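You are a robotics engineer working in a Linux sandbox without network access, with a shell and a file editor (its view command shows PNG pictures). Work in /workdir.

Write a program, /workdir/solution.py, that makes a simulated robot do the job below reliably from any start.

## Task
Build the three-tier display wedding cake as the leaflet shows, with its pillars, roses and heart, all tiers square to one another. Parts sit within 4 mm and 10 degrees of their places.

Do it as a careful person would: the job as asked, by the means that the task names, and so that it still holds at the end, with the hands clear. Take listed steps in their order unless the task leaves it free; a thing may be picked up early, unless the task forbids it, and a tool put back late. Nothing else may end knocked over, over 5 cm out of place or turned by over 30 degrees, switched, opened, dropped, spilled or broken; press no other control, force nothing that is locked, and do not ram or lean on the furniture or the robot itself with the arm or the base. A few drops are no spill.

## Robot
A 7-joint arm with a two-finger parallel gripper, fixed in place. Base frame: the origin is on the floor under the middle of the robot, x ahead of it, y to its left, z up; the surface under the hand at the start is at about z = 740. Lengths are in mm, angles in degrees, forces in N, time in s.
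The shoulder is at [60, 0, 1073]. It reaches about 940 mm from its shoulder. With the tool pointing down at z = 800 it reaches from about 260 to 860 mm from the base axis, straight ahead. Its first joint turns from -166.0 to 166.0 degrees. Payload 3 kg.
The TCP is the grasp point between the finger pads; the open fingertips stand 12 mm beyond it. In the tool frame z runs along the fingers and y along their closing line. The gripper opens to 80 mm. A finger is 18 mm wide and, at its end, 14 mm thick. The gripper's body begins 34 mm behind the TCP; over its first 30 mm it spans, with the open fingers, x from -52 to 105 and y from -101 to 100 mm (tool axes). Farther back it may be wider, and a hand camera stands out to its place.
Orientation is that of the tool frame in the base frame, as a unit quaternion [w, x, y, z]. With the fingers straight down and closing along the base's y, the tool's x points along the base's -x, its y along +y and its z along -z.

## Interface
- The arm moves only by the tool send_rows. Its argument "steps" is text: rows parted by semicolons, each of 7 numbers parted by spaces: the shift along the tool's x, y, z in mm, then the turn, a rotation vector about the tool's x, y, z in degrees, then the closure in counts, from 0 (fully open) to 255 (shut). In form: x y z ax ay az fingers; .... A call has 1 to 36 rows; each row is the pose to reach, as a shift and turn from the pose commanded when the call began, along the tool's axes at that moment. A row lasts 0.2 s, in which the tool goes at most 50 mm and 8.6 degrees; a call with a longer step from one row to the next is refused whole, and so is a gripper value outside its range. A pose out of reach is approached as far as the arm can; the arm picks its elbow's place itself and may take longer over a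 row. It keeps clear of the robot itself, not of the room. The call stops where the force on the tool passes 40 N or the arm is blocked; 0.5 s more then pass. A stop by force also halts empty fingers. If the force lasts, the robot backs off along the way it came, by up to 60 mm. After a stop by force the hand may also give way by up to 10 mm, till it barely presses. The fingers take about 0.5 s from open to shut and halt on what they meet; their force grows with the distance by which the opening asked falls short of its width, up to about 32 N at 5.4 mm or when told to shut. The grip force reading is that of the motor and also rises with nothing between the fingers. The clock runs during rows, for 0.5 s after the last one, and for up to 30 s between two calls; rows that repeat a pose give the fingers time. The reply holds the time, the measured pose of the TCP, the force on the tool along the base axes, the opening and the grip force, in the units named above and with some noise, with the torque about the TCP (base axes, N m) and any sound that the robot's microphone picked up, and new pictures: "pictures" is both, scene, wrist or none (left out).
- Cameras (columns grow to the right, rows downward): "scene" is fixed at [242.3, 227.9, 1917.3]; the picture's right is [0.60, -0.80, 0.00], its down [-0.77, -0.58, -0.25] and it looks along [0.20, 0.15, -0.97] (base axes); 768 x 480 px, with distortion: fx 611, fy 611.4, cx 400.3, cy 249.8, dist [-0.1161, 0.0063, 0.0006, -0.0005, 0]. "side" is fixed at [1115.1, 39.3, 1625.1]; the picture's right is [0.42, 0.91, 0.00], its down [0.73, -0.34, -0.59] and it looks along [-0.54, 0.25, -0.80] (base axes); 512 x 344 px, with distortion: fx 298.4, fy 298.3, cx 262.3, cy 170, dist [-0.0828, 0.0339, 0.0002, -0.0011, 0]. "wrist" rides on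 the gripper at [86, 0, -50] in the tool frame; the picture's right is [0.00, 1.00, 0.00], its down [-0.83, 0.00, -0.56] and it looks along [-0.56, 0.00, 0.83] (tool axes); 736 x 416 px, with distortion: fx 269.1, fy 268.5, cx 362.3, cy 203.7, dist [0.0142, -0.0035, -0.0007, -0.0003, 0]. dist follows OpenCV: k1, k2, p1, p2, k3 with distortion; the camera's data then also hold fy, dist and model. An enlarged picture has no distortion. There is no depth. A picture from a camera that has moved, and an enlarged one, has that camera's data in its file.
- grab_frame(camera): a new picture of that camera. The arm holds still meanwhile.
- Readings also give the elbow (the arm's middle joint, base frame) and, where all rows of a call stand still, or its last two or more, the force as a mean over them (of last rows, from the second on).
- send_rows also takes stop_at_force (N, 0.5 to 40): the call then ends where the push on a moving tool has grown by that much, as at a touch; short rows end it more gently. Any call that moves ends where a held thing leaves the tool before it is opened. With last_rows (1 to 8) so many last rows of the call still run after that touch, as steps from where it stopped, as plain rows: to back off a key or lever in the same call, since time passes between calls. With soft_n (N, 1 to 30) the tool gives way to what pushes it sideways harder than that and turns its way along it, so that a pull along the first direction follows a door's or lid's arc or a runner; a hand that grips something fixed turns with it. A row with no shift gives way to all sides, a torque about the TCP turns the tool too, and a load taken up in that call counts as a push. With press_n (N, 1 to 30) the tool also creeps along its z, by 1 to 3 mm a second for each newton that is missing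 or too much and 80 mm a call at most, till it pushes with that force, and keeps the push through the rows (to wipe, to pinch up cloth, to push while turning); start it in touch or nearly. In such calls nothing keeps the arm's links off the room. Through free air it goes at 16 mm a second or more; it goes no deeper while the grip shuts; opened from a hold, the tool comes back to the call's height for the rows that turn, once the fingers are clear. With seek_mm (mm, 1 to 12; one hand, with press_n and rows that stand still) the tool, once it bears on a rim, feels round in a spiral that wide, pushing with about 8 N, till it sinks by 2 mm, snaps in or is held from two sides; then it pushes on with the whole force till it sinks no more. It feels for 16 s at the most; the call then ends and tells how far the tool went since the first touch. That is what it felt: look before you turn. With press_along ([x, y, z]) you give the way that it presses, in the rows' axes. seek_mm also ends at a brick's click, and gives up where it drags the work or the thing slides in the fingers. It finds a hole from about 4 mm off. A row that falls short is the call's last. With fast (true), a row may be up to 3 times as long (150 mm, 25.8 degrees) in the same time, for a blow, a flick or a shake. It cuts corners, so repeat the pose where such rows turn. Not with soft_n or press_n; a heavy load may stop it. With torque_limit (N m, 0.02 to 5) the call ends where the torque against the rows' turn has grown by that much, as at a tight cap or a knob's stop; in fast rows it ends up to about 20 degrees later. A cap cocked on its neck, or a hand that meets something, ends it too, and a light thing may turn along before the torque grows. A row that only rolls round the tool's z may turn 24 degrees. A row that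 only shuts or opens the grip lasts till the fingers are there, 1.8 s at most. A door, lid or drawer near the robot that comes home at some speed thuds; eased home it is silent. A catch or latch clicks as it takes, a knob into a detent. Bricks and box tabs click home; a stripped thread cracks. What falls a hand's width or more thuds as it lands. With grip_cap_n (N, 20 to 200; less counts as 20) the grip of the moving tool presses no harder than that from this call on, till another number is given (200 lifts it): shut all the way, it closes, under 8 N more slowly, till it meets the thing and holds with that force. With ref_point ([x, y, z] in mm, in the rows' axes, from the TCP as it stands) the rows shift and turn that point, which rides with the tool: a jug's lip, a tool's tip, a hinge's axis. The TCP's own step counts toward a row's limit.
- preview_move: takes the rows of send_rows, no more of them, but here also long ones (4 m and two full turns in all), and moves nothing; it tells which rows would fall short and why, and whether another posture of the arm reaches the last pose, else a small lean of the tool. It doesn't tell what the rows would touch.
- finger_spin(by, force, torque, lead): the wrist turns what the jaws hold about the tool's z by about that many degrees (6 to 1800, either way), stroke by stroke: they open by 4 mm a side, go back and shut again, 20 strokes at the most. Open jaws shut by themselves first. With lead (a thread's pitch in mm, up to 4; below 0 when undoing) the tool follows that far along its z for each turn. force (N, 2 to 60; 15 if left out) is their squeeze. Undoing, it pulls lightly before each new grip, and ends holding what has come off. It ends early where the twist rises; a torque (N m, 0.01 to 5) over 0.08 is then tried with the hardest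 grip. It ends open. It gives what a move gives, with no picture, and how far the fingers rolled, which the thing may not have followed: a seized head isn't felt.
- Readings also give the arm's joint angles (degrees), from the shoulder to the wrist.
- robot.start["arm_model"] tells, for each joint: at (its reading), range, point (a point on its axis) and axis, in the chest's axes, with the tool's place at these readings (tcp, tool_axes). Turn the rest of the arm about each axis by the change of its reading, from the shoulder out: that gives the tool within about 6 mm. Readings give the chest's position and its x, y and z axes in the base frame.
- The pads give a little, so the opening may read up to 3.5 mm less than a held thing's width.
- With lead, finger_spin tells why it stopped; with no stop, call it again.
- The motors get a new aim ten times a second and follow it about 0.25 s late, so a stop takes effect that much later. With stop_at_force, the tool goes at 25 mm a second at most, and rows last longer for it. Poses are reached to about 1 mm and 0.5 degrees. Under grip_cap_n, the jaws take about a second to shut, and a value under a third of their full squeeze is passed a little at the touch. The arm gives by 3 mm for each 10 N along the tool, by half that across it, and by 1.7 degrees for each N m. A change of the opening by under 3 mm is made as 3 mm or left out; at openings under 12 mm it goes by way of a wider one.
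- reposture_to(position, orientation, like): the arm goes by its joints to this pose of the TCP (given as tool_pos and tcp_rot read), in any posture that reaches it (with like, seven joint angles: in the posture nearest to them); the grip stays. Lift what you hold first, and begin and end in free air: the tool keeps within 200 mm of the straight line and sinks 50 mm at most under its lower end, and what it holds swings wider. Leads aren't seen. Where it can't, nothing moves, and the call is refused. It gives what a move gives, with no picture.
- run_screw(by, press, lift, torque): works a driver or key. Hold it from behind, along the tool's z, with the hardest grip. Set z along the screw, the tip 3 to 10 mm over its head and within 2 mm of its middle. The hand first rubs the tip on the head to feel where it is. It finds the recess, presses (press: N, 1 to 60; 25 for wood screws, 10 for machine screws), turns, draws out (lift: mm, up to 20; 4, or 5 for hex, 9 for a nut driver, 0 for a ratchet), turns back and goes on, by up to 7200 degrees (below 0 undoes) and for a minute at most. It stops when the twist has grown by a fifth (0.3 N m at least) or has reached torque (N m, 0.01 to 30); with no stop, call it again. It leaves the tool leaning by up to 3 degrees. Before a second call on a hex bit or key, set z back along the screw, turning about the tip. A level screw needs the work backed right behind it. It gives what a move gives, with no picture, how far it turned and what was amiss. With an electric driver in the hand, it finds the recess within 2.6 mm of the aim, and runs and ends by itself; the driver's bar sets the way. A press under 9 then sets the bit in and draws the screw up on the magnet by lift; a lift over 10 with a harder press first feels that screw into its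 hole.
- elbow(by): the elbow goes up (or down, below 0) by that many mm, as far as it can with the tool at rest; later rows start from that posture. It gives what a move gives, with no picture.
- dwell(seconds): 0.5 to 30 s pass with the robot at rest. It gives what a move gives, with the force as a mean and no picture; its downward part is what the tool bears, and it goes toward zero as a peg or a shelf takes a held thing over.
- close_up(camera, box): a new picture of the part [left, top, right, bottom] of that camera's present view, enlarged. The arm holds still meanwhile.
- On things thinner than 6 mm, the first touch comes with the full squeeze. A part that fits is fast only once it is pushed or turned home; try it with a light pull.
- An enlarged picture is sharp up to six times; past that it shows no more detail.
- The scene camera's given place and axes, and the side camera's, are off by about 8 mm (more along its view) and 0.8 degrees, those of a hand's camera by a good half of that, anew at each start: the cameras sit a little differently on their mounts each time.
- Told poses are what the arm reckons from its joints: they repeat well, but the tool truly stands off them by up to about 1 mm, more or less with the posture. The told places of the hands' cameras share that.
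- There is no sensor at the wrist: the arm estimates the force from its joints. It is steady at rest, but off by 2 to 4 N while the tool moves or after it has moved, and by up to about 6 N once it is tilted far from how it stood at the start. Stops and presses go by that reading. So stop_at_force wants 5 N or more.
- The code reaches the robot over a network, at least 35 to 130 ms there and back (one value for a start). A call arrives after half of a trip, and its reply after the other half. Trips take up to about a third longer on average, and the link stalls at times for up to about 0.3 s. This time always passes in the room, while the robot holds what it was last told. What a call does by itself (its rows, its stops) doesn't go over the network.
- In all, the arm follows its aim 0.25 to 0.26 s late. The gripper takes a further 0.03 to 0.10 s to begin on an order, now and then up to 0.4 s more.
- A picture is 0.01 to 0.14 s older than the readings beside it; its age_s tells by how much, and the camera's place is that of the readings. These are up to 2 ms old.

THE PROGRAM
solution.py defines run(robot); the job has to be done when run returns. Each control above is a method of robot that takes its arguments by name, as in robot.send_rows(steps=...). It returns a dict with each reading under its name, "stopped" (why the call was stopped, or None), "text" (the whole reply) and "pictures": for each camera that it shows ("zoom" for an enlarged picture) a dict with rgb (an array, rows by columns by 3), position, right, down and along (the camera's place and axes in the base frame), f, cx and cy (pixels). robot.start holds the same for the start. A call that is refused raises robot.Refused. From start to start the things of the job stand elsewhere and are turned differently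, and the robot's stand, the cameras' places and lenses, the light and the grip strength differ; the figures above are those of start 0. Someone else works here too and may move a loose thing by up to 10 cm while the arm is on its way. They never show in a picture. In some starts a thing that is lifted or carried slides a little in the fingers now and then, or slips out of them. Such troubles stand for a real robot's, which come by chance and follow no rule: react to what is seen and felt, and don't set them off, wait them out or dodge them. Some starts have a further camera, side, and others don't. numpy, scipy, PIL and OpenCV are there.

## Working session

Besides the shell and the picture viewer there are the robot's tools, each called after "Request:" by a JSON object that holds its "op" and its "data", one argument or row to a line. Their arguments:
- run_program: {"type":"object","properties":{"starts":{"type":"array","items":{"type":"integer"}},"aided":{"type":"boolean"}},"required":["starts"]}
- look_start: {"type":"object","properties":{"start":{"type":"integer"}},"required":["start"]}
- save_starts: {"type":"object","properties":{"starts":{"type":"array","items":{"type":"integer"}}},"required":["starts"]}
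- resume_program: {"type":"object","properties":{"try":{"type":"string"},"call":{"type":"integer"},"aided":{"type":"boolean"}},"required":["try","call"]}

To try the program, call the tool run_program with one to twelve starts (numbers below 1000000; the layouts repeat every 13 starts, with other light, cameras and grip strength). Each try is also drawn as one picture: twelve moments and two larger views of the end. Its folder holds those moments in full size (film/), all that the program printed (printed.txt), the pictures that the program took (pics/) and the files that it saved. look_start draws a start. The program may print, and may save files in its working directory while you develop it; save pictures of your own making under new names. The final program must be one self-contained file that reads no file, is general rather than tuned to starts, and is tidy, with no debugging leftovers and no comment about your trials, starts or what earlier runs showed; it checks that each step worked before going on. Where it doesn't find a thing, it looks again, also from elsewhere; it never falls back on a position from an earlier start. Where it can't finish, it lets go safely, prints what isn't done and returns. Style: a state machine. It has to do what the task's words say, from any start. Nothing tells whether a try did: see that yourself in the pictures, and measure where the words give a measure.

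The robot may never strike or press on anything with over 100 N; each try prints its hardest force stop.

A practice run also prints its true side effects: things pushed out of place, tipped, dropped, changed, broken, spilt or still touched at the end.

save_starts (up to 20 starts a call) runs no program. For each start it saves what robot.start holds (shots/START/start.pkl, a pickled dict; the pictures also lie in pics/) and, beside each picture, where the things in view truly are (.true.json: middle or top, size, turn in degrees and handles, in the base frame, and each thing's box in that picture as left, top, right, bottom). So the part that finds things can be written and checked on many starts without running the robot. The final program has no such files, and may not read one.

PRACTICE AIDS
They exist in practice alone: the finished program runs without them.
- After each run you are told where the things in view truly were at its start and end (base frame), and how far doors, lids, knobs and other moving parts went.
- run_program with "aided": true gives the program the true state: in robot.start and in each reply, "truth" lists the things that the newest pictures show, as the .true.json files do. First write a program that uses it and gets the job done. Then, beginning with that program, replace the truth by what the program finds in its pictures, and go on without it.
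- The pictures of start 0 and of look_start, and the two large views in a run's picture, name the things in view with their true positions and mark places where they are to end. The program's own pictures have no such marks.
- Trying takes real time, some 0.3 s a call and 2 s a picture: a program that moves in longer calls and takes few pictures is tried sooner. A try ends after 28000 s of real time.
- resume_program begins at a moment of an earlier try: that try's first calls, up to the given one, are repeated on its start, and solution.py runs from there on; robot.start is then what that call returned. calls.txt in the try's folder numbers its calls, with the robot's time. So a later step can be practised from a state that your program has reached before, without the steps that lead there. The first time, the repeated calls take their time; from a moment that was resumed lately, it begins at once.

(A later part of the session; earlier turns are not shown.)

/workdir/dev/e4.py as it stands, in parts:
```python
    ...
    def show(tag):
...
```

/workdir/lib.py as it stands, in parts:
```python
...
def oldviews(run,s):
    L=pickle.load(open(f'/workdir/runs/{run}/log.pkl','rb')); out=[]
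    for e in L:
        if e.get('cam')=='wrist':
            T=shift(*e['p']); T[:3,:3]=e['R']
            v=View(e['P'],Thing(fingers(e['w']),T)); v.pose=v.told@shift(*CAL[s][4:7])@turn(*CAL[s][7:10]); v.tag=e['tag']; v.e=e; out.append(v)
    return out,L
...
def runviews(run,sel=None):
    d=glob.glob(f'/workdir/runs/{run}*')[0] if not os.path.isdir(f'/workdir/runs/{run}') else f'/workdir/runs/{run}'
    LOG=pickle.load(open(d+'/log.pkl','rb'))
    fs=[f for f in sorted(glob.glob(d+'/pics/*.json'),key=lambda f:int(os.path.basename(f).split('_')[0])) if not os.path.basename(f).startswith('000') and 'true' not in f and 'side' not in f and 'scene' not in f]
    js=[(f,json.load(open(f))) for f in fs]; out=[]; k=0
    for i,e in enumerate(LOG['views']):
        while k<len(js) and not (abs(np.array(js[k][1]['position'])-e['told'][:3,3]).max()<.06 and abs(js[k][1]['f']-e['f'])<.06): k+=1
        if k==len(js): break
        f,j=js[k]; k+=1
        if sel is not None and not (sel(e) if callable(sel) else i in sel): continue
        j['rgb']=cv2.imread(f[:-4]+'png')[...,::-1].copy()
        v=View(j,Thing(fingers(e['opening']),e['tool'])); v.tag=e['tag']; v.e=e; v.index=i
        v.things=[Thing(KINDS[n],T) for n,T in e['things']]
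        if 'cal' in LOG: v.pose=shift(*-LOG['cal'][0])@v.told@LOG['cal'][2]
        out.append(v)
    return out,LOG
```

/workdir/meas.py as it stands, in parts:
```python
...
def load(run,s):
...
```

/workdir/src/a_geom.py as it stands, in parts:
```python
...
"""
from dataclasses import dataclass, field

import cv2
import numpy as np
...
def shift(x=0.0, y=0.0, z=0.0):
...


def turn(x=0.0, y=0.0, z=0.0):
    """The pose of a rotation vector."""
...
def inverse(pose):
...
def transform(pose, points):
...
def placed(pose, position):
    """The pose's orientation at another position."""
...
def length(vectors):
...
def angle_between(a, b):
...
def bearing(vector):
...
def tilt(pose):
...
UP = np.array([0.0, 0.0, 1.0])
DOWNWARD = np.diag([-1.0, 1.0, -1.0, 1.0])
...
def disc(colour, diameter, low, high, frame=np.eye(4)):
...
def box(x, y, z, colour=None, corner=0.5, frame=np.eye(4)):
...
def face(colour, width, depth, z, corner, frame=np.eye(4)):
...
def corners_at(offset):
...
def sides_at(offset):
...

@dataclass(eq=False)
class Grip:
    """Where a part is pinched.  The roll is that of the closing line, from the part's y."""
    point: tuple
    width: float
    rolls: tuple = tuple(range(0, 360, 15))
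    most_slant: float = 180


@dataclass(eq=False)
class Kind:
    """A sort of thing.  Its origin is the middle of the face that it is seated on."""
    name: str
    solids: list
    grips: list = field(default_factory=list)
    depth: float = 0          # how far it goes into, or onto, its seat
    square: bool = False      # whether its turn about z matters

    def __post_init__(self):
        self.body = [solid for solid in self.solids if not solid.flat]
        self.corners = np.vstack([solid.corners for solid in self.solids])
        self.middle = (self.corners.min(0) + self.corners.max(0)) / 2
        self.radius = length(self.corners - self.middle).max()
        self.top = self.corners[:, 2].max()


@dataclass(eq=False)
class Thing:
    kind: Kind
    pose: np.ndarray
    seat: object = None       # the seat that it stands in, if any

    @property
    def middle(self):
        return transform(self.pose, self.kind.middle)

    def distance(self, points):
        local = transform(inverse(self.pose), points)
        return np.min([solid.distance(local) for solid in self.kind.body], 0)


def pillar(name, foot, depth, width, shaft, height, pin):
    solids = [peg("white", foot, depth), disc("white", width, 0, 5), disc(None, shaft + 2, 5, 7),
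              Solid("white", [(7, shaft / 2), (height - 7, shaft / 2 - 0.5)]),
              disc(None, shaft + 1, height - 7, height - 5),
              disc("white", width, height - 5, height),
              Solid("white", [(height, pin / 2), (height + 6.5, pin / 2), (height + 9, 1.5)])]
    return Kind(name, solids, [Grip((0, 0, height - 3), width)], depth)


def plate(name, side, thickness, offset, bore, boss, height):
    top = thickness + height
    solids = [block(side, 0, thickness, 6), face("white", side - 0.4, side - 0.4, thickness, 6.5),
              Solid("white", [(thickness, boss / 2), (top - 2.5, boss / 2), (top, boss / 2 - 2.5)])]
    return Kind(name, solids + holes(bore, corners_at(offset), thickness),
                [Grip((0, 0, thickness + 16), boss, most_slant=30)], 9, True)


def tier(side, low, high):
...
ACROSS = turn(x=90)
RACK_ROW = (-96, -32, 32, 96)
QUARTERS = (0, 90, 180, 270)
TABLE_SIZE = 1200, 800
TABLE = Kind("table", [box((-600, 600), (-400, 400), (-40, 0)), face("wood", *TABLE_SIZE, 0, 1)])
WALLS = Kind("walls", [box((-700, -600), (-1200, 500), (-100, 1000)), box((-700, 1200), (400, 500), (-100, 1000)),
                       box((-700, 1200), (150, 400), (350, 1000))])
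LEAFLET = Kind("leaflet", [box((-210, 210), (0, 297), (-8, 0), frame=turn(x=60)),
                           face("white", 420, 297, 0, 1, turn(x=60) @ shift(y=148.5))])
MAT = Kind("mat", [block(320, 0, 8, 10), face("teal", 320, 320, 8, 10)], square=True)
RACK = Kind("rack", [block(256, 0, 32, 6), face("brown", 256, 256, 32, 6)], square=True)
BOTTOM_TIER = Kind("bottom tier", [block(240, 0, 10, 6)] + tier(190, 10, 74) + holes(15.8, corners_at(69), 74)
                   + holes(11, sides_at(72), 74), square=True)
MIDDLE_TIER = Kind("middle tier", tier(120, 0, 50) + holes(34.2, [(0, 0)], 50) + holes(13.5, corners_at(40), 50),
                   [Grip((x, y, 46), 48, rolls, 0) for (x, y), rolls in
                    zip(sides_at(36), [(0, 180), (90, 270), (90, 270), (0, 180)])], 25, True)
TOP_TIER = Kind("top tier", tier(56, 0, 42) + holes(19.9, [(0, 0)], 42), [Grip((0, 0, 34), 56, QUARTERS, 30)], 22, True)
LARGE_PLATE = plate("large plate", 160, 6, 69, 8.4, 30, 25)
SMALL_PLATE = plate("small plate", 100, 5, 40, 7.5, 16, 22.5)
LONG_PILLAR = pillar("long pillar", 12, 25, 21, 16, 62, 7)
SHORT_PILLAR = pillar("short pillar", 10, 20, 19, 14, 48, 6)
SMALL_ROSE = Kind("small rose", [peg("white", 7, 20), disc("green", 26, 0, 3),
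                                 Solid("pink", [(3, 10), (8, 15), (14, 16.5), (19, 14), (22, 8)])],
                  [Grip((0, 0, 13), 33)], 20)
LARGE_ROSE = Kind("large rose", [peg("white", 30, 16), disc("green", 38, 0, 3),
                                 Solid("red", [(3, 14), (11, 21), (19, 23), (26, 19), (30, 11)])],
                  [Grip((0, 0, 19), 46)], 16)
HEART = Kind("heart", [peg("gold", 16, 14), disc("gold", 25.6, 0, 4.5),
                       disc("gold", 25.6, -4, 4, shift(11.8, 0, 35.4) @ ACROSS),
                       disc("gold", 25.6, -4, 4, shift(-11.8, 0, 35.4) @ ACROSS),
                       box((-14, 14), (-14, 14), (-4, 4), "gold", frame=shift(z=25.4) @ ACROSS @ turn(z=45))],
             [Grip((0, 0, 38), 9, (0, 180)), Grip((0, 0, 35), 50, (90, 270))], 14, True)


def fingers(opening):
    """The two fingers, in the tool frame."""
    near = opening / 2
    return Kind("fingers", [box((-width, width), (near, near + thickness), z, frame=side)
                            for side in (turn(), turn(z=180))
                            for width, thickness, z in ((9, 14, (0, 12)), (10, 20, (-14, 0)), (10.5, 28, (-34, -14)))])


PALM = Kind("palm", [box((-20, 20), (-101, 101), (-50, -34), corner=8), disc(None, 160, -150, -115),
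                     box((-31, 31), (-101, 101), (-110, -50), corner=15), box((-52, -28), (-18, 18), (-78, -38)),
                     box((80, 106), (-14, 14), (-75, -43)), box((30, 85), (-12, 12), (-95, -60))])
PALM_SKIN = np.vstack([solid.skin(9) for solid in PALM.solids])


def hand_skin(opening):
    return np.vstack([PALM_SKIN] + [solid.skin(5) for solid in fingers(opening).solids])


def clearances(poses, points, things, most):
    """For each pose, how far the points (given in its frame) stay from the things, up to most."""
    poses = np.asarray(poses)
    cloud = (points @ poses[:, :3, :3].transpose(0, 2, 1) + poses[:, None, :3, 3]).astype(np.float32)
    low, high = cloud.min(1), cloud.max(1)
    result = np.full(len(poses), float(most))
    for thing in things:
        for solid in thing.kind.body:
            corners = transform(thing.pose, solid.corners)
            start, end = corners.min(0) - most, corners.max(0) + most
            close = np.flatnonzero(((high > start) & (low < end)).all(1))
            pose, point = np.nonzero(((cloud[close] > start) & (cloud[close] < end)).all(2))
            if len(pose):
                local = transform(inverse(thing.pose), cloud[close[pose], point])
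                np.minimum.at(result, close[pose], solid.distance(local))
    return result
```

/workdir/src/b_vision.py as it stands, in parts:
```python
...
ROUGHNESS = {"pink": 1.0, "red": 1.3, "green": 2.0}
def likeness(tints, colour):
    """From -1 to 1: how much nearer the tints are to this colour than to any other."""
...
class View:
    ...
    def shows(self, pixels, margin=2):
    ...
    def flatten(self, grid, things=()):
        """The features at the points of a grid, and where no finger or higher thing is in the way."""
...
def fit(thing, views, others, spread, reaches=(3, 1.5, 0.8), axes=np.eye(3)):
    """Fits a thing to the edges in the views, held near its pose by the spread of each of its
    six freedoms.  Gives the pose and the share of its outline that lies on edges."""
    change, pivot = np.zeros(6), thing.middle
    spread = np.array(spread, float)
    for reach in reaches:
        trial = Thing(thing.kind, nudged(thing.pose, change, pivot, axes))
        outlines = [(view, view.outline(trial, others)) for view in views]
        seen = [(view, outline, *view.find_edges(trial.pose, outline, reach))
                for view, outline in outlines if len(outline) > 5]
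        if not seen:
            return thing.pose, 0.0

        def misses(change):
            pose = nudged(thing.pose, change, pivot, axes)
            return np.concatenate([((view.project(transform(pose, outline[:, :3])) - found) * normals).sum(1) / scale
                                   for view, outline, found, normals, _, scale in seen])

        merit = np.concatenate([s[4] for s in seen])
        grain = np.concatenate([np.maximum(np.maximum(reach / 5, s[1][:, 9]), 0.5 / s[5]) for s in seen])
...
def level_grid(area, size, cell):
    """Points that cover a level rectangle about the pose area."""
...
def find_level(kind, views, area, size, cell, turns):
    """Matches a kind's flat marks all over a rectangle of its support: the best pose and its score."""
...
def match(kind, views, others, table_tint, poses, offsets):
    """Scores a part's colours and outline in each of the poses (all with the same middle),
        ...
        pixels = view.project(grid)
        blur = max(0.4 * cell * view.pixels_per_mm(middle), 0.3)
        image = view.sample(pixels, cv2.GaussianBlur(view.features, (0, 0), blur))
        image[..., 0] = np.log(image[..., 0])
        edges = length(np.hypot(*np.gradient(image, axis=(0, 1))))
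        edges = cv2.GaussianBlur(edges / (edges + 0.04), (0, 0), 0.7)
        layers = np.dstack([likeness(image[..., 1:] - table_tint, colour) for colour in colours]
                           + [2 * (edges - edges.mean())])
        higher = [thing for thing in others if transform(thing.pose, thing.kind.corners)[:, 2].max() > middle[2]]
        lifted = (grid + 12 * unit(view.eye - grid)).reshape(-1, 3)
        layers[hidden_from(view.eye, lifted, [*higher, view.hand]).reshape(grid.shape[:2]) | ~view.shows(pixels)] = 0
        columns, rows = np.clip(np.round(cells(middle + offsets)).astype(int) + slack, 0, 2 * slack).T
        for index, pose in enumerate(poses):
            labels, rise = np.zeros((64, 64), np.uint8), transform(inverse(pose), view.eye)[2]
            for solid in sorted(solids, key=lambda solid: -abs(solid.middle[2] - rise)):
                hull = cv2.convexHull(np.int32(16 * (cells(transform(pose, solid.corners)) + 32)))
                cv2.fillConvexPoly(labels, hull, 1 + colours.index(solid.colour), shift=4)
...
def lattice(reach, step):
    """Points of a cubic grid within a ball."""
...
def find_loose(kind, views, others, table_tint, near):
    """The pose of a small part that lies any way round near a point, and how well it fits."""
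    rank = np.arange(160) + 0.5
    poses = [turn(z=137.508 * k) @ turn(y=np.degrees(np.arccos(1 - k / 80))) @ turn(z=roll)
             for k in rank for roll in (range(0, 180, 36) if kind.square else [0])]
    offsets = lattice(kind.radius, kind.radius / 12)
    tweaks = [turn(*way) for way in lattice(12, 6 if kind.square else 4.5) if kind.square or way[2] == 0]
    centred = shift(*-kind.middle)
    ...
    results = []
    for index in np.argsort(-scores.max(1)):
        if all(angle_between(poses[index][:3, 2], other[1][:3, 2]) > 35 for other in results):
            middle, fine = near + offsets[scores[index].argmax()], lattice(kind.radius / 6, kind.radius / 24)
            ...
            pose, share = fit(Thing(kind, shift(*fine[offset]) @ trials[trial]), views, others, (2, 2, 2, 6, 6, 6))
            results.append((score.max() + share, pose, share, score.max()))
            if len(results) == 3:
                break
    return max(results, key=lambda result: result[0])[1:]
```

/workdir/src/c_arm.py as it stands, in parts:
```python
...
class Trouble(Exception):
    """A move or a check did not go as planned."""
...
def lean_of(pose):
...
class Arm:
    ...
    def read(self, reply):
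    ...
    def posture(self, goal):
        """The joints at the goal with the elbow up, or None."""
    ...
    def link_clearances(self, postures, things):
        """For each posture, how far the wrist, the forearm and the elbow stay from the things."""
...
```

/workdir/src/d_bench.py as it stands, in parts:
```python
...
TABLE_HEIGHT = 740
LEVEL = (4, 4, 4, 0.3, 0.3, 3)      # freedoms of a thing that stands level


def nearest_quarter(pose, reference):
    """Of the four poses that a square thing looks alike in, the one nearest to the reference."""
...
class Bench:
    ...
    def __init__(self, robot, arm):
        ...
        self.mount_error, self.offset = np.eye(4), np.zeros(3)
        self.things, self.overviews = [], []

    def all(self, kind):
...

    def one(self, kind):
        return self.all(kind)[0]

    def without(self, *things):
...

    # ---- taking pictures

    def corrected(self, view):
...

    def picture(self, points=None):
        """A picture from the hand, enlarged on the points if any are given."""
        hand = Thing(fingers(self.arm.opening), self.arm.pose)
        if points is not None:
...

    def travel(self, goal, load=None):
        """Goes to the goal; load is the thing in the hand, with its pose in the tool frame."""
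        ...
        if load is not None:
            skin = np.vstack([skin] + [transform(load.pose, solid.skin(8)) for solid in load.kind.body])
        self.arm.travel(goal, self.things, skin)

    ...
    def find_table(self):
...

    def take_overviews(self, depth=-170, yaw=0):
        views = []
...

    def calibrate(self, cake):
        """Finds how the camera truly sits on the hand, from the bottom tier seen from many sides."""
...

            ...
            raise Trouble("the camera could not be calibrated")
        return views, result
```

View /workdir/v/m.png

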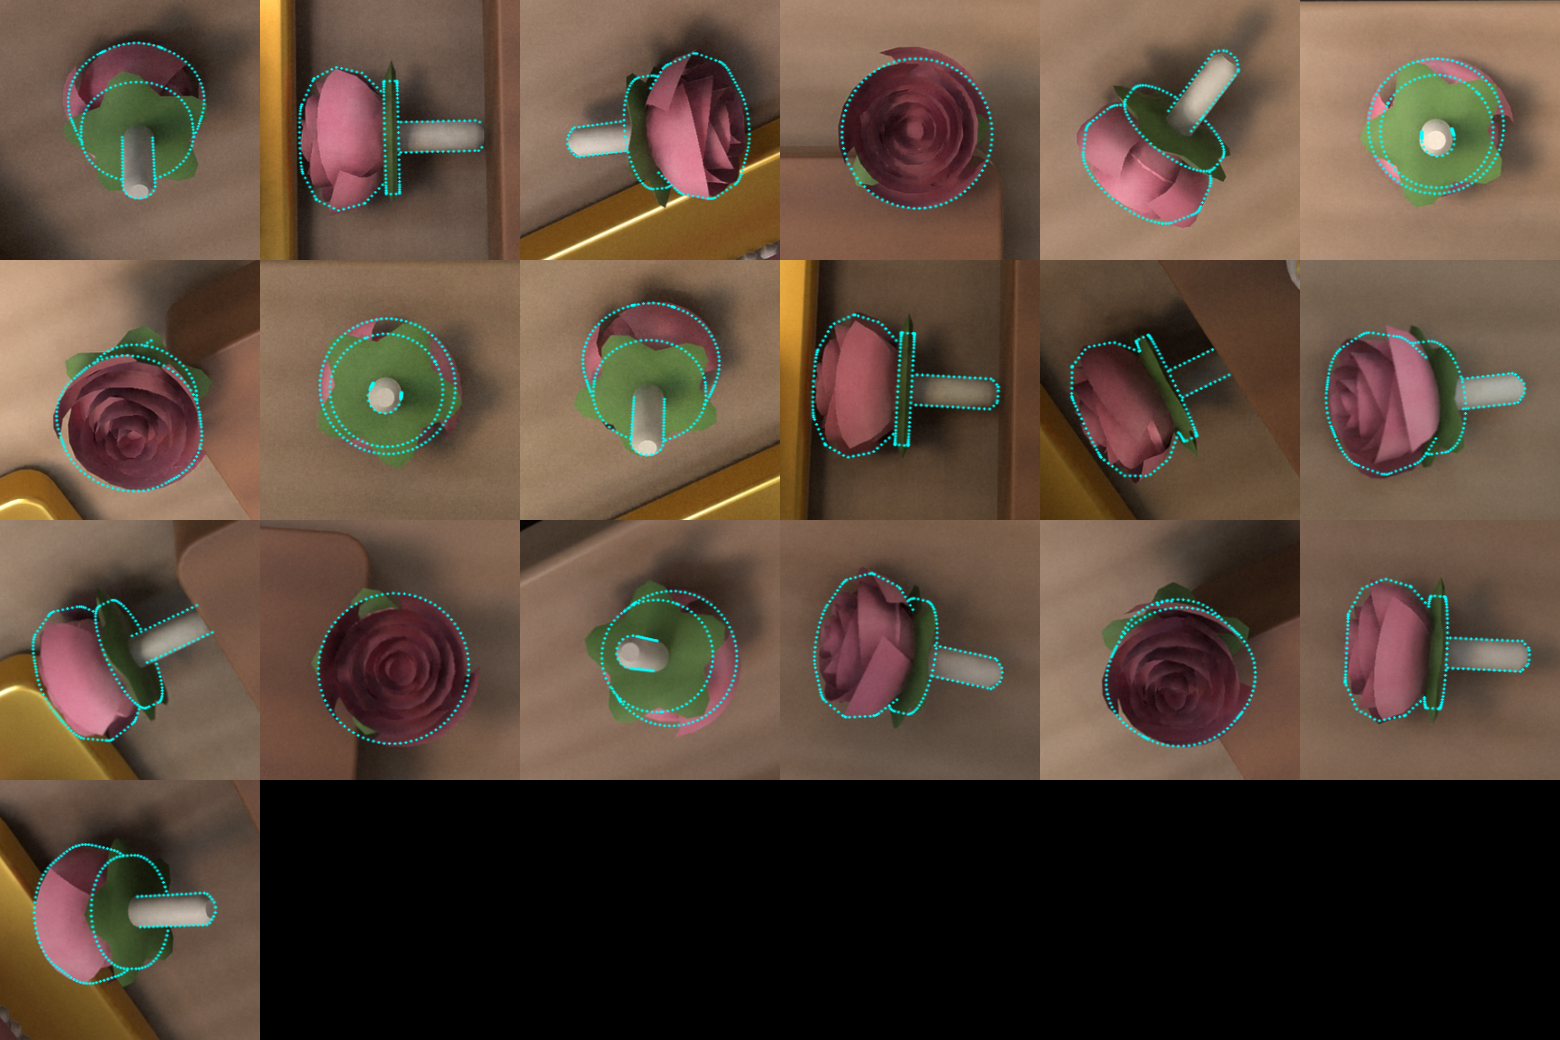

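```bash
cd /workdir; python3 - <<'E'
s=open('src/a_geom.py').read()
i=s.index('@dataclass(eq=False)\nclass Grip'); j=s.index('def pillar(')
s=s[:i]+'''@dataclass(eq=False)
class Grip:
    """Where a part is pinched.  The roll is that of the closing line from the part's y, the
    slant that of the fingers from the part's axis, and the rise how much higher they may hold."""
    point: tuple
    width: float
    rolls: tuple = tuple(range(0, 360, 15))
    most_slant: float = 180
    best_slant: float = 0
    most_rise: float = 11


@dataclass(eq=False)
class Kind:
    """A sort of thing.  Its origin is the middle of the face that it is seated on."""
    name: str
    solids: list
    grips: list = field(default_factory=list)
    depth: float = 0          # how far it goes into, or onto, its seat
    square: bool = False      # whether its turn about z matters
    rest_tilt: float = 0      # how it lies on a level surface
    colours: tuple = ()       # what it is picked out by, if it is small

    def __post_init__(self):
        self.body = [solid for solid in self.solids if not solid.flat]
        self.corners = np.vstack([solid.corners for solid in self.solids])
        self.middle = (self.corners.min(0) + self.corners.max(0)) / 2
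        self.radius = length(self.corners - self.middle).max()

    @cached_property
    def skin(self):
        return np.vstack([solid.skin(8) for solid in self.body])


@dataclass(eq=False)
class Thing:
    kind: Kind
    pose: np.ndarray
    seat: object = None       # the seat that it stands in, if any

    @property
    def middle(self):
        return transform(self.pose, self.kind.middle)

    @property
    def corners(self):
        return transform(self.pose, self.kind.corners)

    def distance(self, points):
        local = transform(inverse(self.pose), points)
        return np.min([solid.distance(local) for solid in self.kind.body], 0)


@dataclass(eq=False)
class Seat:
    """A place for a part on another thing: on the cake, or else in the rack."""
    kind: Kind
    holder: Thing
    point: tuple

    @property
    def pose(self):
        return self.holder.pose @ shift(*self.point)

    @property
    def on_cake(self):
        return self.holder.kind is not RACK


'''+s[j:]
s=s.replace('from dataclasses import dataclass, field\n','from dataclasses import dataclass, field\nfrom functools import cached_property, lru_cache\n')
s=s.replace('[Grip((0, 0, height - 3), width)], depth)','[Grip((0, 0, height - 2.5), width)], depth, rest_tilt=90, colours=("white",))')
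s=s.replace('[Grip((0, 0, thickness + 16), boss, most_slant=30)], 9, True)','[Grip((0, 0, thickness + 15), boss, most_slant=30, most_rise=6)], 9, True)')
s=s.replace('[Grip((x, y, 46), 48, rolls, 0) for','[Grip((x, y, 44), 48, rolls, most_slant=0, most_rise=0) for')
s=s.replace('[Grip((0, 0, 34), 56, QUARTERS, 30)], 22, True)','[Grip((0, 0, 33), 56, QUARTERS, most_slant=30, most_rise=6)], 23, True)')
s=s.replace('[Grip((0, 0, 13), 33)], 20)','[Grip((0, 0, 13), 33, best_slant=-20)], 20, rest_tilt=90, colours=("pink", "green"))')
s=s.replace('[Grip((0, 0, 19), 46)], 16)','[Grip((0, 0, 18), 46, best_slant=-15)], 16, rest_tilt=90, colours=("red", "green"))')
s=s.replace('[Grip((0, 0, 38), 9, (0, 180)), Grip((0, 0, 35), 50, (90, 270))], 14, True)','[Grip((0, 0, 37), 8, (0, 180)), Grip((0, 0, 35.4), 49, (90, 270))], 14, True, 101, ("gold",))')
s=s.replace('''

def fingers(opening):''','''
# The leaflet's steps: the part, what it goes on, and where.
STEPS = [(SMALL_ROSE, BOTTOM_TIER, [(x, y, 74) for x, y in sides_at(72)]),
         (LONG_PILLAR, BOTTOM_TIER, [(x, y, 74) for x, y in corners_at(69)]),
         (LARGE_PLATE, BOTTOM_TIER, [(0, 0, 74 + 62)]),
         (MIDDLE_TIER, LARGE_PLATE, [(0, 0, 6)]),
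         (LARGE_ROSE, MIDDLE_TIER, [(0, 0, 50)]),
         (SHORT_PILLAR, MIDDLE_TIER, [(x, y, 50) for x, y in corners_at(40)]),
         (SMALL_PLATE, MIDDLE_TIER, [(0, 0, 50 + 48)]),
         (TOP_TIER, SMALL_PLATE, [(0, 0, 5)]),
         (HEART, TOP_TIER, [(0, 0, 42)])]
RACK_HOLES = ([(kind, (x, y, 32)) for kind, y in ((LONG_PILLAR, 96), (SHORT_PILLAR, 32), (SMALL_ROSE, -96))
               for x in (-96, -32, 32, 96)] + [(LARGE_ROSE, (-45, -32, 32)), (HEART, (45, -32, 32))])


@lru_cache(maxsize=None)
def fingers(opening):''').replace('RACK_ROW = (-96, -32, 32, 96)\n','')
i=s.index('PALM_SKIN ='); j=s.index('def clearances')
s=s[:i]+'''

def hand_skin(opening):
    return np.vstack([PALM.skin, fingers(round(opening)).skin])


'''+s[j:]
s=s.replace('PALM = Kind("palm", [box((-20, 20), (-101, 101), (-50, -34), corner=8), disc(None, 160, -150, -115),','PALM = Kind("palm", [box((-20, 20), (-101, 101), (-50, -34), corner=8), disc(None, 160, -145, -120),')
open('src/a_geom.py','w').write(s)

s=open('src/b_vision.py').read()
s=s.replace('''Gives the pose and the share of its outline that lies on edges."""''','''Gives the pose and the share of its outline that lies on edges, which is NaN
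    if too little of it shows."""''')
s=s.replace('''        if not seen:
            return thing.pose, 0.0''','''        if sum(len(s[1]) for s in seen) < 20:
            return thing.pose, np.nan''')
s=s.replace('transform(thing.pose, thing.kind.corners)[:, 2].max()','thing.corners[:, 2].max()')
s=s.replace('results.append((score.max() + share, pose, share, score.max()))','results.append((score.max() + np.nan_to_num(share), pose, score.max() + np.nan_to_num(share)))')
s=s.replace('''(score.max() + np.nan_to_num(share), pose, score.max() + np.nan_to_num(share))''','(pose, score.max() + np.nan_to_num(share))')
s=s.replace('other[1][:3, 2]) > 35','other[0][:3, 2]) > 35').replace('max(results, key=lambda result: result[0])[1:]','max(results, key=lambda result: result[1])')
s=s.replace('and how well it fits."""','and how well it fits (up to 2)."""')
open('src/b_vision.py','w').write(s)

s=open('src/d_bench.py').read()
s=s.replace('fingers(self.arm.opening)','fingers(round(self.arm.opening))')
s=s.replace('''            skin = np.vstack([skin] + [transform(load.pose, solid.skin(8)) for solid in load.kind.body])''','''            skin = np.vstack([skin, transform(load.pose, load.kind.skin)])''')
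s=s.replace('''        self.things, self.overviews = [], []
''','''        self.things, self.seats, self.table_tint = [], [], np.zeros(2)
''')
s=s.replace('''    # ---- taking pictures
''','''    def free_seats(self, kind):
        """The empty seats for a kind; those on the cake count once their holder is built in."""
        return [seat for seat in self.seats if seat.kind is kind and all(t.seat is not seat for t in self.things)
                and (seat.holder.seat or not seat.holder.kind.grips)]

    def move(self, thing, pose):
        """Notes a thing's new pose; what is seated on it goes along."""
        for other in self.things:
            if other.seat and other.seat.holder is thing:
                self.move(other, pose @ inverse(thing.pose) @ other.pose)
        thing.pose = pose

    def seat_of(self, thing):
        """The seat that the thing is home in, if any."""
        for seat in [thing.seat] * bool(thing.seat) + self.free_seats(thing.kind):
            miss = inverse(seat.pose) @ thing.pose
            rough = any(colour in ROUGHNESS for colour in thing.kind.colours)
            askew = seat.on_cake and thing.kind.square and abs((bearing(miss[:3, 0]) + 45) % 90 - 45) > 5
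            if length(miss[:3, 3]) < (3.3 if rough else 2.6) and tilt(miss) < (10 if rough else 5) and not askew:
                return seat
        return None

    def surface(self, cell, things):
        """A grid over the table, laid on top of the things."""
        grid = level_grid(self.one(TABLE).pose, TABLE_SIZE, cell)
        for thing in things:
            for solid in thing.kind.body if thing.kind not in (TABLE, WALLS) else []:
                corners = transform(thing.pose, solid.corners)
                mask = np.zeros(grid.shape[:2], np.uint8)
                cells = (transform(inverse(self.one(TABLE).pose), corners)[:, :2] + np.array(TABLE_SIZE) / 2) / cell
                cv2.fillConvexPoly(mask, cv2.convexHull(np.int32(np.round(cells))), 1)
                grid[..., 2] = np.maximum(grid[..., 2], mask * corners[:, 2].max())
        return grid

    # ---- taking pictures
''')
s=s.replace('''    def travel(self, goal, load=None):''','''    def close_up(self, thing, spare=10):
        """A picture enlarged on the thing and that many mm round it."""
        return self.picture((thing.corners[::5, None] + lattice(spare, spare)).reshape(-1, 3))

    def look_round(self, thing, count=3):
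        """Close pictures of a thing from several sides."""
        views = []
        for yaw, slant in ((0, 30), (-60, 0), (60, 0))[:count]:
            self.face(thing.middle, 170 + thing.kind.radius / 2, yaw, slant, [thing], views)
            views.append(self.close_up(thing, 25))
        return views

    def travel(self, goal, load=None):''')
s=s.replace('''        return views, result
''','''        self.things[:2] = [Thing(thing.kind, placed(thing.pose, np.r_[thing.pose[:2, 3], cake.pose[2, 3]]))
                           for thing in self.things[:2]]

    def start_survey(self):
        """Finds the table and the bottom tier and calibrates the camera.  Gives the overviews."""
        self.find_table()
        for depth, yaw in OVERVIEWS:
            views = self.take_overviews(depth, yaw)
            pose, score = find_level(BOTTOM_TIER, views, self.one(TABLE).pose, TABLE_SIZE, 3, np.arange(-45, 45, 3))
            if score > 0.3:
                break
        else:
            raise Trouble("the bottom tier was not found")
        self.things.append(Thing(BOTTOM_TIER, pose))
        self.calibrate(self.things[-1])
        views = [self.corrected(view) for view in views] + self.take_overviews(*OVERVIEWS[1])
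        pose, _ = fit(self.one(TABLE), views, [], (15, 15, 0.01, 0.001, 0.001, 2), (20, 12, 6))
        self.one(TABLE).pose = self.one(WALLS).pose = pose
        grid = level_grid(pose, np.array(TABLE_SIZE) - 60, 10)
        self.table_tint = np.median(np.vstack([image[counts] for image, counts in
                                               (view.flatten(grid) for view in views)]), 0)[1:]
        return views

    # ---- finding things

    def confirm(self, thing, views, spread=None, reaches=(3, 1.5, 0.8)):
        """Fits a thing near its pose.  True if it is there, False if not, None if it doesn't show."""
        if spread is None:
            spread = (2, 2, 1, 1, 1, 3) if thing.seat else (2, 2, 2, 5, 5, 5) if thing.kind.colours else LEVEL
        others = self.without(thing)
        pose, share = fit(thing, views, others, spread, reaches)
        if np.isnan(share):
            return None
        if share < 0.42:
            return False
        if thing.kind.colours and thing.kind.colours != ("white",):
            if match(thing.kind, views, others, self.table_tint, [pose], np.zeros((1, 3)))[0, 0] < 0.2:
                return False
        self.move(thing, pose)
        return True

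    def find_large(self, kind, views):
        """Looks for a thing that stands level on the table, the mat or the bottom tier."""
        table, known = self.one(TABLE).pose, self.all(kind)
        turns = np.arange(-60, 60, 2) if kind is LEAFLET else np.arange(-45, 45, 3)
        for heights in ((8, 0), (74, 32)) if kind.grips else ((0,),):
            pose, score = max((find_level(kind, views, table @ shift(z=height), (1200, 720), 2.5, turns)
                               for height in heights), key=lambda found: found[1])
            pose, share = fit(Thing(kind, pose), views, self.without(*known), LEVEL, (6, 3, 1.5))
            if score > 0.2 and share > 0.42:
                if known:
                    self.move(known[0], nearest_quarter(pose, known[0].pose) if kind.square else pose)
                else:
                    self.things.append(Thing(kind, pose))
                return True
        return False

    def read_rack(self, views):
        """Finds which way round the rack stands, from the pillars in it, and notes its seats."""
        rack = self.one(RACK)

        def support(pose):
            return np.nansum([fit(Thing(kind, pose @ shift(*point)), views, [rack], LEVEL, (3, 1.5))[1]
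                              for kind, point in RACK_HOLES if kind.colours == ("white",)])

        rack.pose = max((rack.pose @ turn(z=yaw) for yaw in QUARTERS), key=support)
        self.seats += [Seat(kind, rack, point) for kind, point in RACK_HOLES]

    def find_seated(self, kind, views):
        for seat in self.free_seats(kind):
            for yaw in range(0, 180, 20) if kind.square else [0]:
                thing = Thing(kind, seat.pose @ turn(z=yaw), seat)
                if self.confirm(thing, views, (2, 2, 1, 1, 1, 8)) and self.seat_of(thing) is seat:
                    self.things.append(thing)
                    break

    def spots(self, kind, views):
        """Points where a small part's colours show and no known thing accounts for them, best first."""
        cell, best, heights = 4, 0, 0
        ground = self.surface(cell, [thing for thing in self.things if not thing.kind.colours])
        for height in (10, 25, 42):
            grid, total, count = ground + np.float32(UP * height), 0, 0.4
            for view in views:
                image, counts = view.flatten(grid, self.things)
                like = np.max([likeness(image[..., 1:] - self.table_tint, colour) for colour in kind.colours], 0)
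                total = total + cv2.GaussianBlur(np.float32(counts & (like > 0.2)), (0, 0), 1.7)
                count = count + cv2.GaussianBlur(np.float32(counts), (0, 0), 1.7)
            heights = np.where(total / count > best, height, heights)
            best = np.maximum(best, total / count)
        for thing in self.things:
            if thing.kind is LEAFLET or thing.kind.square and not thing.kind.colours and (
                    kind.colours == ("white",) and thing.kind not in (RACK, MAT)):
                best[thing.distance(ground.reshape(-1, 3)).reshape(best.shape) < 6] = 0
        if kind is HEART:
            board = abs(ground[..., 2] - self.one(BOTTOM_TIER).pose[2, 3] - 10) < 1
            best[cv2.dilate(np.uint8(board), np.ones((5, 5))) > 0] *= 0.4
        peaks = np.argwhere((best >= cv2.dilate(best, np.ones((11, 11)))) & (best > 0.22))
        return [ground[row, column] + UP * heights[row, column]
                for row, column in sorted(peaks, key=lambda peak: -best[tuple(peak)])]

    def inspect(self, kind, spot):
        """Looks closely at a spot for a small part, and notes the part if it is there."""
        thing = Thing(kind, shift(*spot - kind.middle))
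        views = self.look_round(thing)
        thing.pose, quality = find_loose(kind, views, self.things, self.table_tint, spot)
        if quality < (0.75 if kind.colours == ("white",) else 1.1):
            return None
        if any(length(other.middle - thing.middle) < 15 for other in self.things if other.kind.colours):
            return None
        thing.seat = self.seat_of(thing)
        self.things.append(thing)
        return thing

    def take_stock(self, views, wanted=None):
        """Checks all known things in the views and looks for those that are missing or have moved."""
        for kind in (BOTTOM_TIER, LEAFLET, RACK, MAT, LARGE_PLATE, MIDDLE_TIER, SMALL_PLATE, TOP_TIER):
            known = self.all(kind)
            if known and (known[0].seat or self.confirm(known[0], views) is not False):
                continue
            if not self.find_large(kind, views) and kind.grips:
                self.things = self.without(*known)
        if self.all(RACK) and not any(not seat.on_cake for seat in self.seats):
            self.read_rack(views)
        for kind, holder, points in STEPS:
            for thing in self.all(holder):
                if not any(seat.kind is kind and seat.holder is thing for seat in self.seats):
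                    self.seats = [seat for seat in self.seats if seat.kind is not kind or not seat.on_cake]
                    self.seats += [Seat(kind, thing, point) for point in points]
        small = [(kind, len(points)) for kind, _, points in STEPS if kind.colours]
        self.things = self.without(*[thing for thing in self.things if thing.kind.colours
                                     and not (thing.seat and thing.seat.on_cake)
                                     and self.confirm(thing, views) is False])
        for kind, count in small:
            if len(self.all(kind)) < count:
                self.find_seated(kind, views)
        for kind, count in small:
            for spot in self.spots(kind, views)[:count + 3] if len(self.all(kind)) < count else []:
                if len(self.all(kind)) < count and all(thing.distance(spot[None])[0] > 5 for thing in self.all(kind)):
                    self.inspect(kind, spot)
''')
s=s.replace('''LEVEL = (4, 4, 4, 0.3, 0.3, 3)      # freedoms of a thing that stands level
''','''LEVEL = (4, 4, 4, 0.3, 0.3, 3)      # freedoms of a thing that stands level
OVERVIEWS = [(-170, 0), (-100, 60), (-250, -60), (60, 0)]   # depth on the table, and the hand's yaw
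''').replace('def take_overviews(self, depth=-170, yaw=0)','def take_overviews(self, depth, yaw)').replace('def take_stock(self, views, wanted=None)','def take_stock(self, views)')
open('src/d_bench.py','w').write(s)
s=open('lib.py').read().replace("fingers(e['w'])","fingers(round(e['w']))").replace("fingers(e['opening'])","fingers(round(e['opening']))")
open('lib.py','w').write(s)
E
cat > src/e_plan.py <<'E'


# ---------------------------------------------------------------------------- planning

SPARE_OPENING = 11      # how much wider than the part the fingers come and go
HOVER = 55              # height over the grasp for the last look


@dataclass
class Choice:
    """A pose of the tool with what it costs; for setting down, also the part's pose and its seat."""
    cost: float
    tool: np.ndarray
    grip: Grip = None
    part: np.ndarray = None
    seat: Seat = None


def level_roll(pose):
    """The pose of a round part, rolled about its axis till its y is level."""
    return pose @ turn(z=-np.degrees(np.arctan2(-pose[2, 1], pose[2, 0])) if tilt(pose) % 180 > 0.01 else 0)


class Planner:
    """Chooses how to take a part and where to put it.  A part that can't go straight to the cake
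    goes by way of a hole in the rack, or is laid down where it can be taken better."""

    def __init__(self, bench, thing):
        self.bench, self.arm, self.kind = bench, bench.arm, thing.kind
        self.others = bench.without(thing)
        self.seats = bench.free_seats(thing.kind) + [thing.seat] * bool(thing.seat)
        self.placings, self.outlooks = {}, {}

    def rank(self, choices, grip, own=()):
        """Those choices that leave the hand room, by their cost with that of crowding and leaning."""
        choices = [choice for choice in choices if lean_of(choice.tool) < 55]
        if not choices:
            return []
        tools = np.array([choice.tool for choice in choices])
        tips = clearances(tools, fingers(round(grip.width + SPARE_OPENING)).skin, self.others, 4)
        palm = np.zeros(len(choices))
        if (tips > 1.2).any():
            palm[tips > 1.2] = clearances(tools[tips > 1.2], PALM.skin, [*self.others, *own], 14)
        ranked = []
        for choice, tip_gap, palm_gap in zip(choices, tips, palm):
            if palm_gap > 1.5:
                twist = angle_between(-choice.tool[:2, 0], choice.tool[:2, 3])
                choice.cost += (4 / tip_gap - 1) + (14 / palm_gap - 1) * 0.7 + lean_of(choice.tool) / 45 + twist / 250
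                ranked.append(choice)
        return sorted(ranked, key=lambda choice: choice.cost)

    def reachable(self, tool):
        postures = [self.arm.posture(shift(z=height) @ tool) for height in (0, HOVER)]
        return all(joints is not None for joints in postures) and \
            self.arm.link_clearances(postures, self.others).min() > 10

    def picks(self, pose):
        """The ways to grasp the part where it is, best first."""
        pose, ranked = pose if self.kind.square else level_roll(pose), []
        for grip in self.kind.grips:
            choices = []
            for roll in grip.rolls:
                straight = pose @ shift(*grip.point) @ turn(z=roll) @ DOWNWARD
                for slant in np.arange(-180, 180, 7.5) if abs(straight[2, 1]) < 0.3 else []:
                    tool = straight @ turn(y=slant)
                    for rise in (0, 3, 6, 9, 11) if abs(slant) <= grip.most_slant and tool[2, 2] < -0.6 else []:
                        if rise <= grip.most_rise and abs(rise * tool[2, 0]) < 8.1 and abs(rise * tool[2, 2]) < 9.1:
                            choices.append(Choice(rise / 7 + 4 * abs(tool[2, 1]), shift(z=rise) @ tool, grip, pose))
            ranked += self.rank(choices, grip, [Thing(self.kind, pose)])
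        return sorted(ranked, key=lambda choice: choice.cost)

    def seatings(self, hold, grip, rack):
        """The ways to put the part, held so, into a seat."""
        choices = []
        slant = np.degrees(np.arctan2(-hold[0, 2], -hold[2, 2]))
        for seat in self.seats:
            if seat.on_cake or rack:
                for yaw in QUARTERS if self.kind.square else range(0, 360, 15):
                    part = seat.pose @ turn(z=yaw)
                    if self.kind is HEART and abs(part[:3, 1] @ self.bench.one(TABLE).pose[:3, 1]) < 0.7:
                        continue
                    cost = abs(slant - grip.best_slant) / 30 + (0 if seat.on_cake else 5)
                    choices.append(Choice(cost, part @ inverse(hold), grip, part, seat))
        return self.rank(choices, grip)

    @cached_property
    def free_spots(self):
        """Level places with room for the part, the handiest first."""
        grid = self.bench.surface(10, self.others)
        disc_kernel = cv2.getStructuringElement(cv2.MORPH_ELLIPSE, (2 * int(self.kind.radius / 10 + 2.5) + 1,) * 2)
        heights = np.pad(grid[..., 2], 1)
        level = cv2.morphologyEx(heights, cv2.MORPH_GRADIENT, disc_kernel)[1:-1, 1:-1] < 1.5
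        room = cv2.distanceTransform(np.pad(np.uint8(level), 1), cv2.DIST_L2, 3)[1:-1, 1:-1]
        points, room = grid[level], room[level]
        raised = np.minimum(points[:, 2] - self.bench.one(TABLE).pose[2, 3], 80)
        order = np.argsort(abs(length(points[:, :2]) - 580) - 2 * raised * bool(self.kind.rest_tilt)
                           - 15 * np.minimum(room, 5))
        spots = []
        for point in points[order]:
            if len(spots) < 8 and all(length(point - spot) > 35 for spot in spots):
                spots.append(point)
        return spots

    def resting(self, spot, yaw, lean=0.0):
        """The part's pose on a level spot, leaning that much from how it comes to rest."""
        roll = 90 if self.kind is HEART else 0
        pose = turn(z=yaw) @ turn(y=self.kind.rest_tilt + lean) @ turn(z=roll) @ shift(*-self.kind.middle)
        return shift(*spot - UP * transform(pose, self.kind.corners)[:, 2].min()) @ pose

    def layings(self, hold, grip):
        """The ways to lay the part, held so, on a free spot; each with where it comes to rest."""
        choices = []
        for index, spot in enumerate(self.free_spots):
            for yaw in range(0, 360, 30):
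                for lean in (0, 10, -10, 20) if self.kind.rest_tilt else (0,):
                    for roll in (0, 180) if self.kind.rest_tilt else (0,):
                        part = self.resting(spot, yaw, lean) @ turn(z=roll)
                        choice = Choice(7 + abs(lean) / 8 + index / 8, part @ inverse(hold), grip, part)
                        choice.rest = (index, yaw)
                        choices.append(choice)
        return self.rank(choices, grip)

    def placing(self, hold, grip, bound=np.inf, rack=True, lay=True, cake=True):
        """The best way to put down the part, held so, at a cost under the bound; or None."""
        if not self.kind.square:
            hold = hold @ turn(z=np.degrees(np.arctan2(-hold[1, 0], hold[1, 1])))
        key = (grip, rack, *np.round(hold[:3].ravel() * np.tile([30, 30, 30, 1], 3)))
        if key not in self.placings:
            self.placings[key] = next((choice for choice in self.seatings(hold, grip, rack)
                                       if (cake or not choice.seat.on_cake) and self.reachable(choice.tool)), None)
        best = self.placings[key]
        bound = min(bound, best.cost) if best else bound
        for choice in self.layings(hold, grip) if lay and bound > 7 else []:
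            if choice.cost >= bound:
                break
            if self.reachable(choice.tool):
                if cake and choice.rest not in self.outlooks:
                    plan = self.plan(self.resting(self.free_spots[choice.rest[0]], choice.rest[1]), lay=False)
                    self.outlooks[choice.rest] = plan[0] if plan else np.inf
                choice.cost += self.outlooks[choice.rest] / 2 if cake else 0
                if choice.cost < bound:
                    best, bound = choice, choice.cost
        return best if best and best.cost <= bound else None

    def plan(self, pose, lay=True):
        """The cost, the grasp and the placing for the part at this pose; or None."""
        best, upright = None, tilt(pose) < 20
        for pick in self.picks(pose):
            bound = (best[0] if best else np.inf) - pick.cost
            if bound <= 0:
                break
            if self.reachable(pick.tool):
                hold = inverse(pick.tool) @ pick.part
                placing = self.placing(hold, pick.grip, bound, not upright, lay and not upright)
                if placing:
                    best = pick.cost + placing.cost, pick, placing
        return best
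E
cat > world.py <<'E'
from lib import *
import re
class FakeRobot:
    def __init__(s,n): s.start=pickle.load(open(f'/workdir/shots/{n}/start.pkl','rb'))
    def grab_frame(s,camera): return s.start
def truth(n):
    T={}
    for f in glob.glob(f'/workdir/shots/{n}/pics/*.true.json'):
        j=json.load(open(f)); j=j if isinstance(j,list) else j.get('things',j)
        for t in j: T[(t['name'],tuple(t['centre']))]=t
    return list(T.values())
E
python3 - <<'E'
from world import *
print(open('shots/0/pics/000_scene.true.json').read()[:600])
E
```

```text
{"time_s": 0.0, "things": [{"name": "bottom tier", "centre": [491.0, 400.0, 777.0], "size": [240.0, 240.0, 74.0], "yaw": -45.0, "tilt": 0, "foot_top_z": [740.0, 814.0], "box": [333, 182, 457, 314]}, {"name": "small sugar rose", "centre": [51.0, 635.0, 761.0], "size": [33.0, 33.0, 42.0], "yaw": 63.0, "tilt": 180, "foot_top_z": [740.0, 782.0], "box": [151, 340, 171, 358]}, {"name": "long pillar", "centre": [251.0, 714.0, 795.0], "size": [21.0, 21.0, 96.0], "yaw": -43.0, "tilt": 0, "foot_top_z": [747.0, 843.0], "box": [181, 227, 202, 247]}, {"name": "short pillar", "centre": [207.0, 668.0, 790.0]
```

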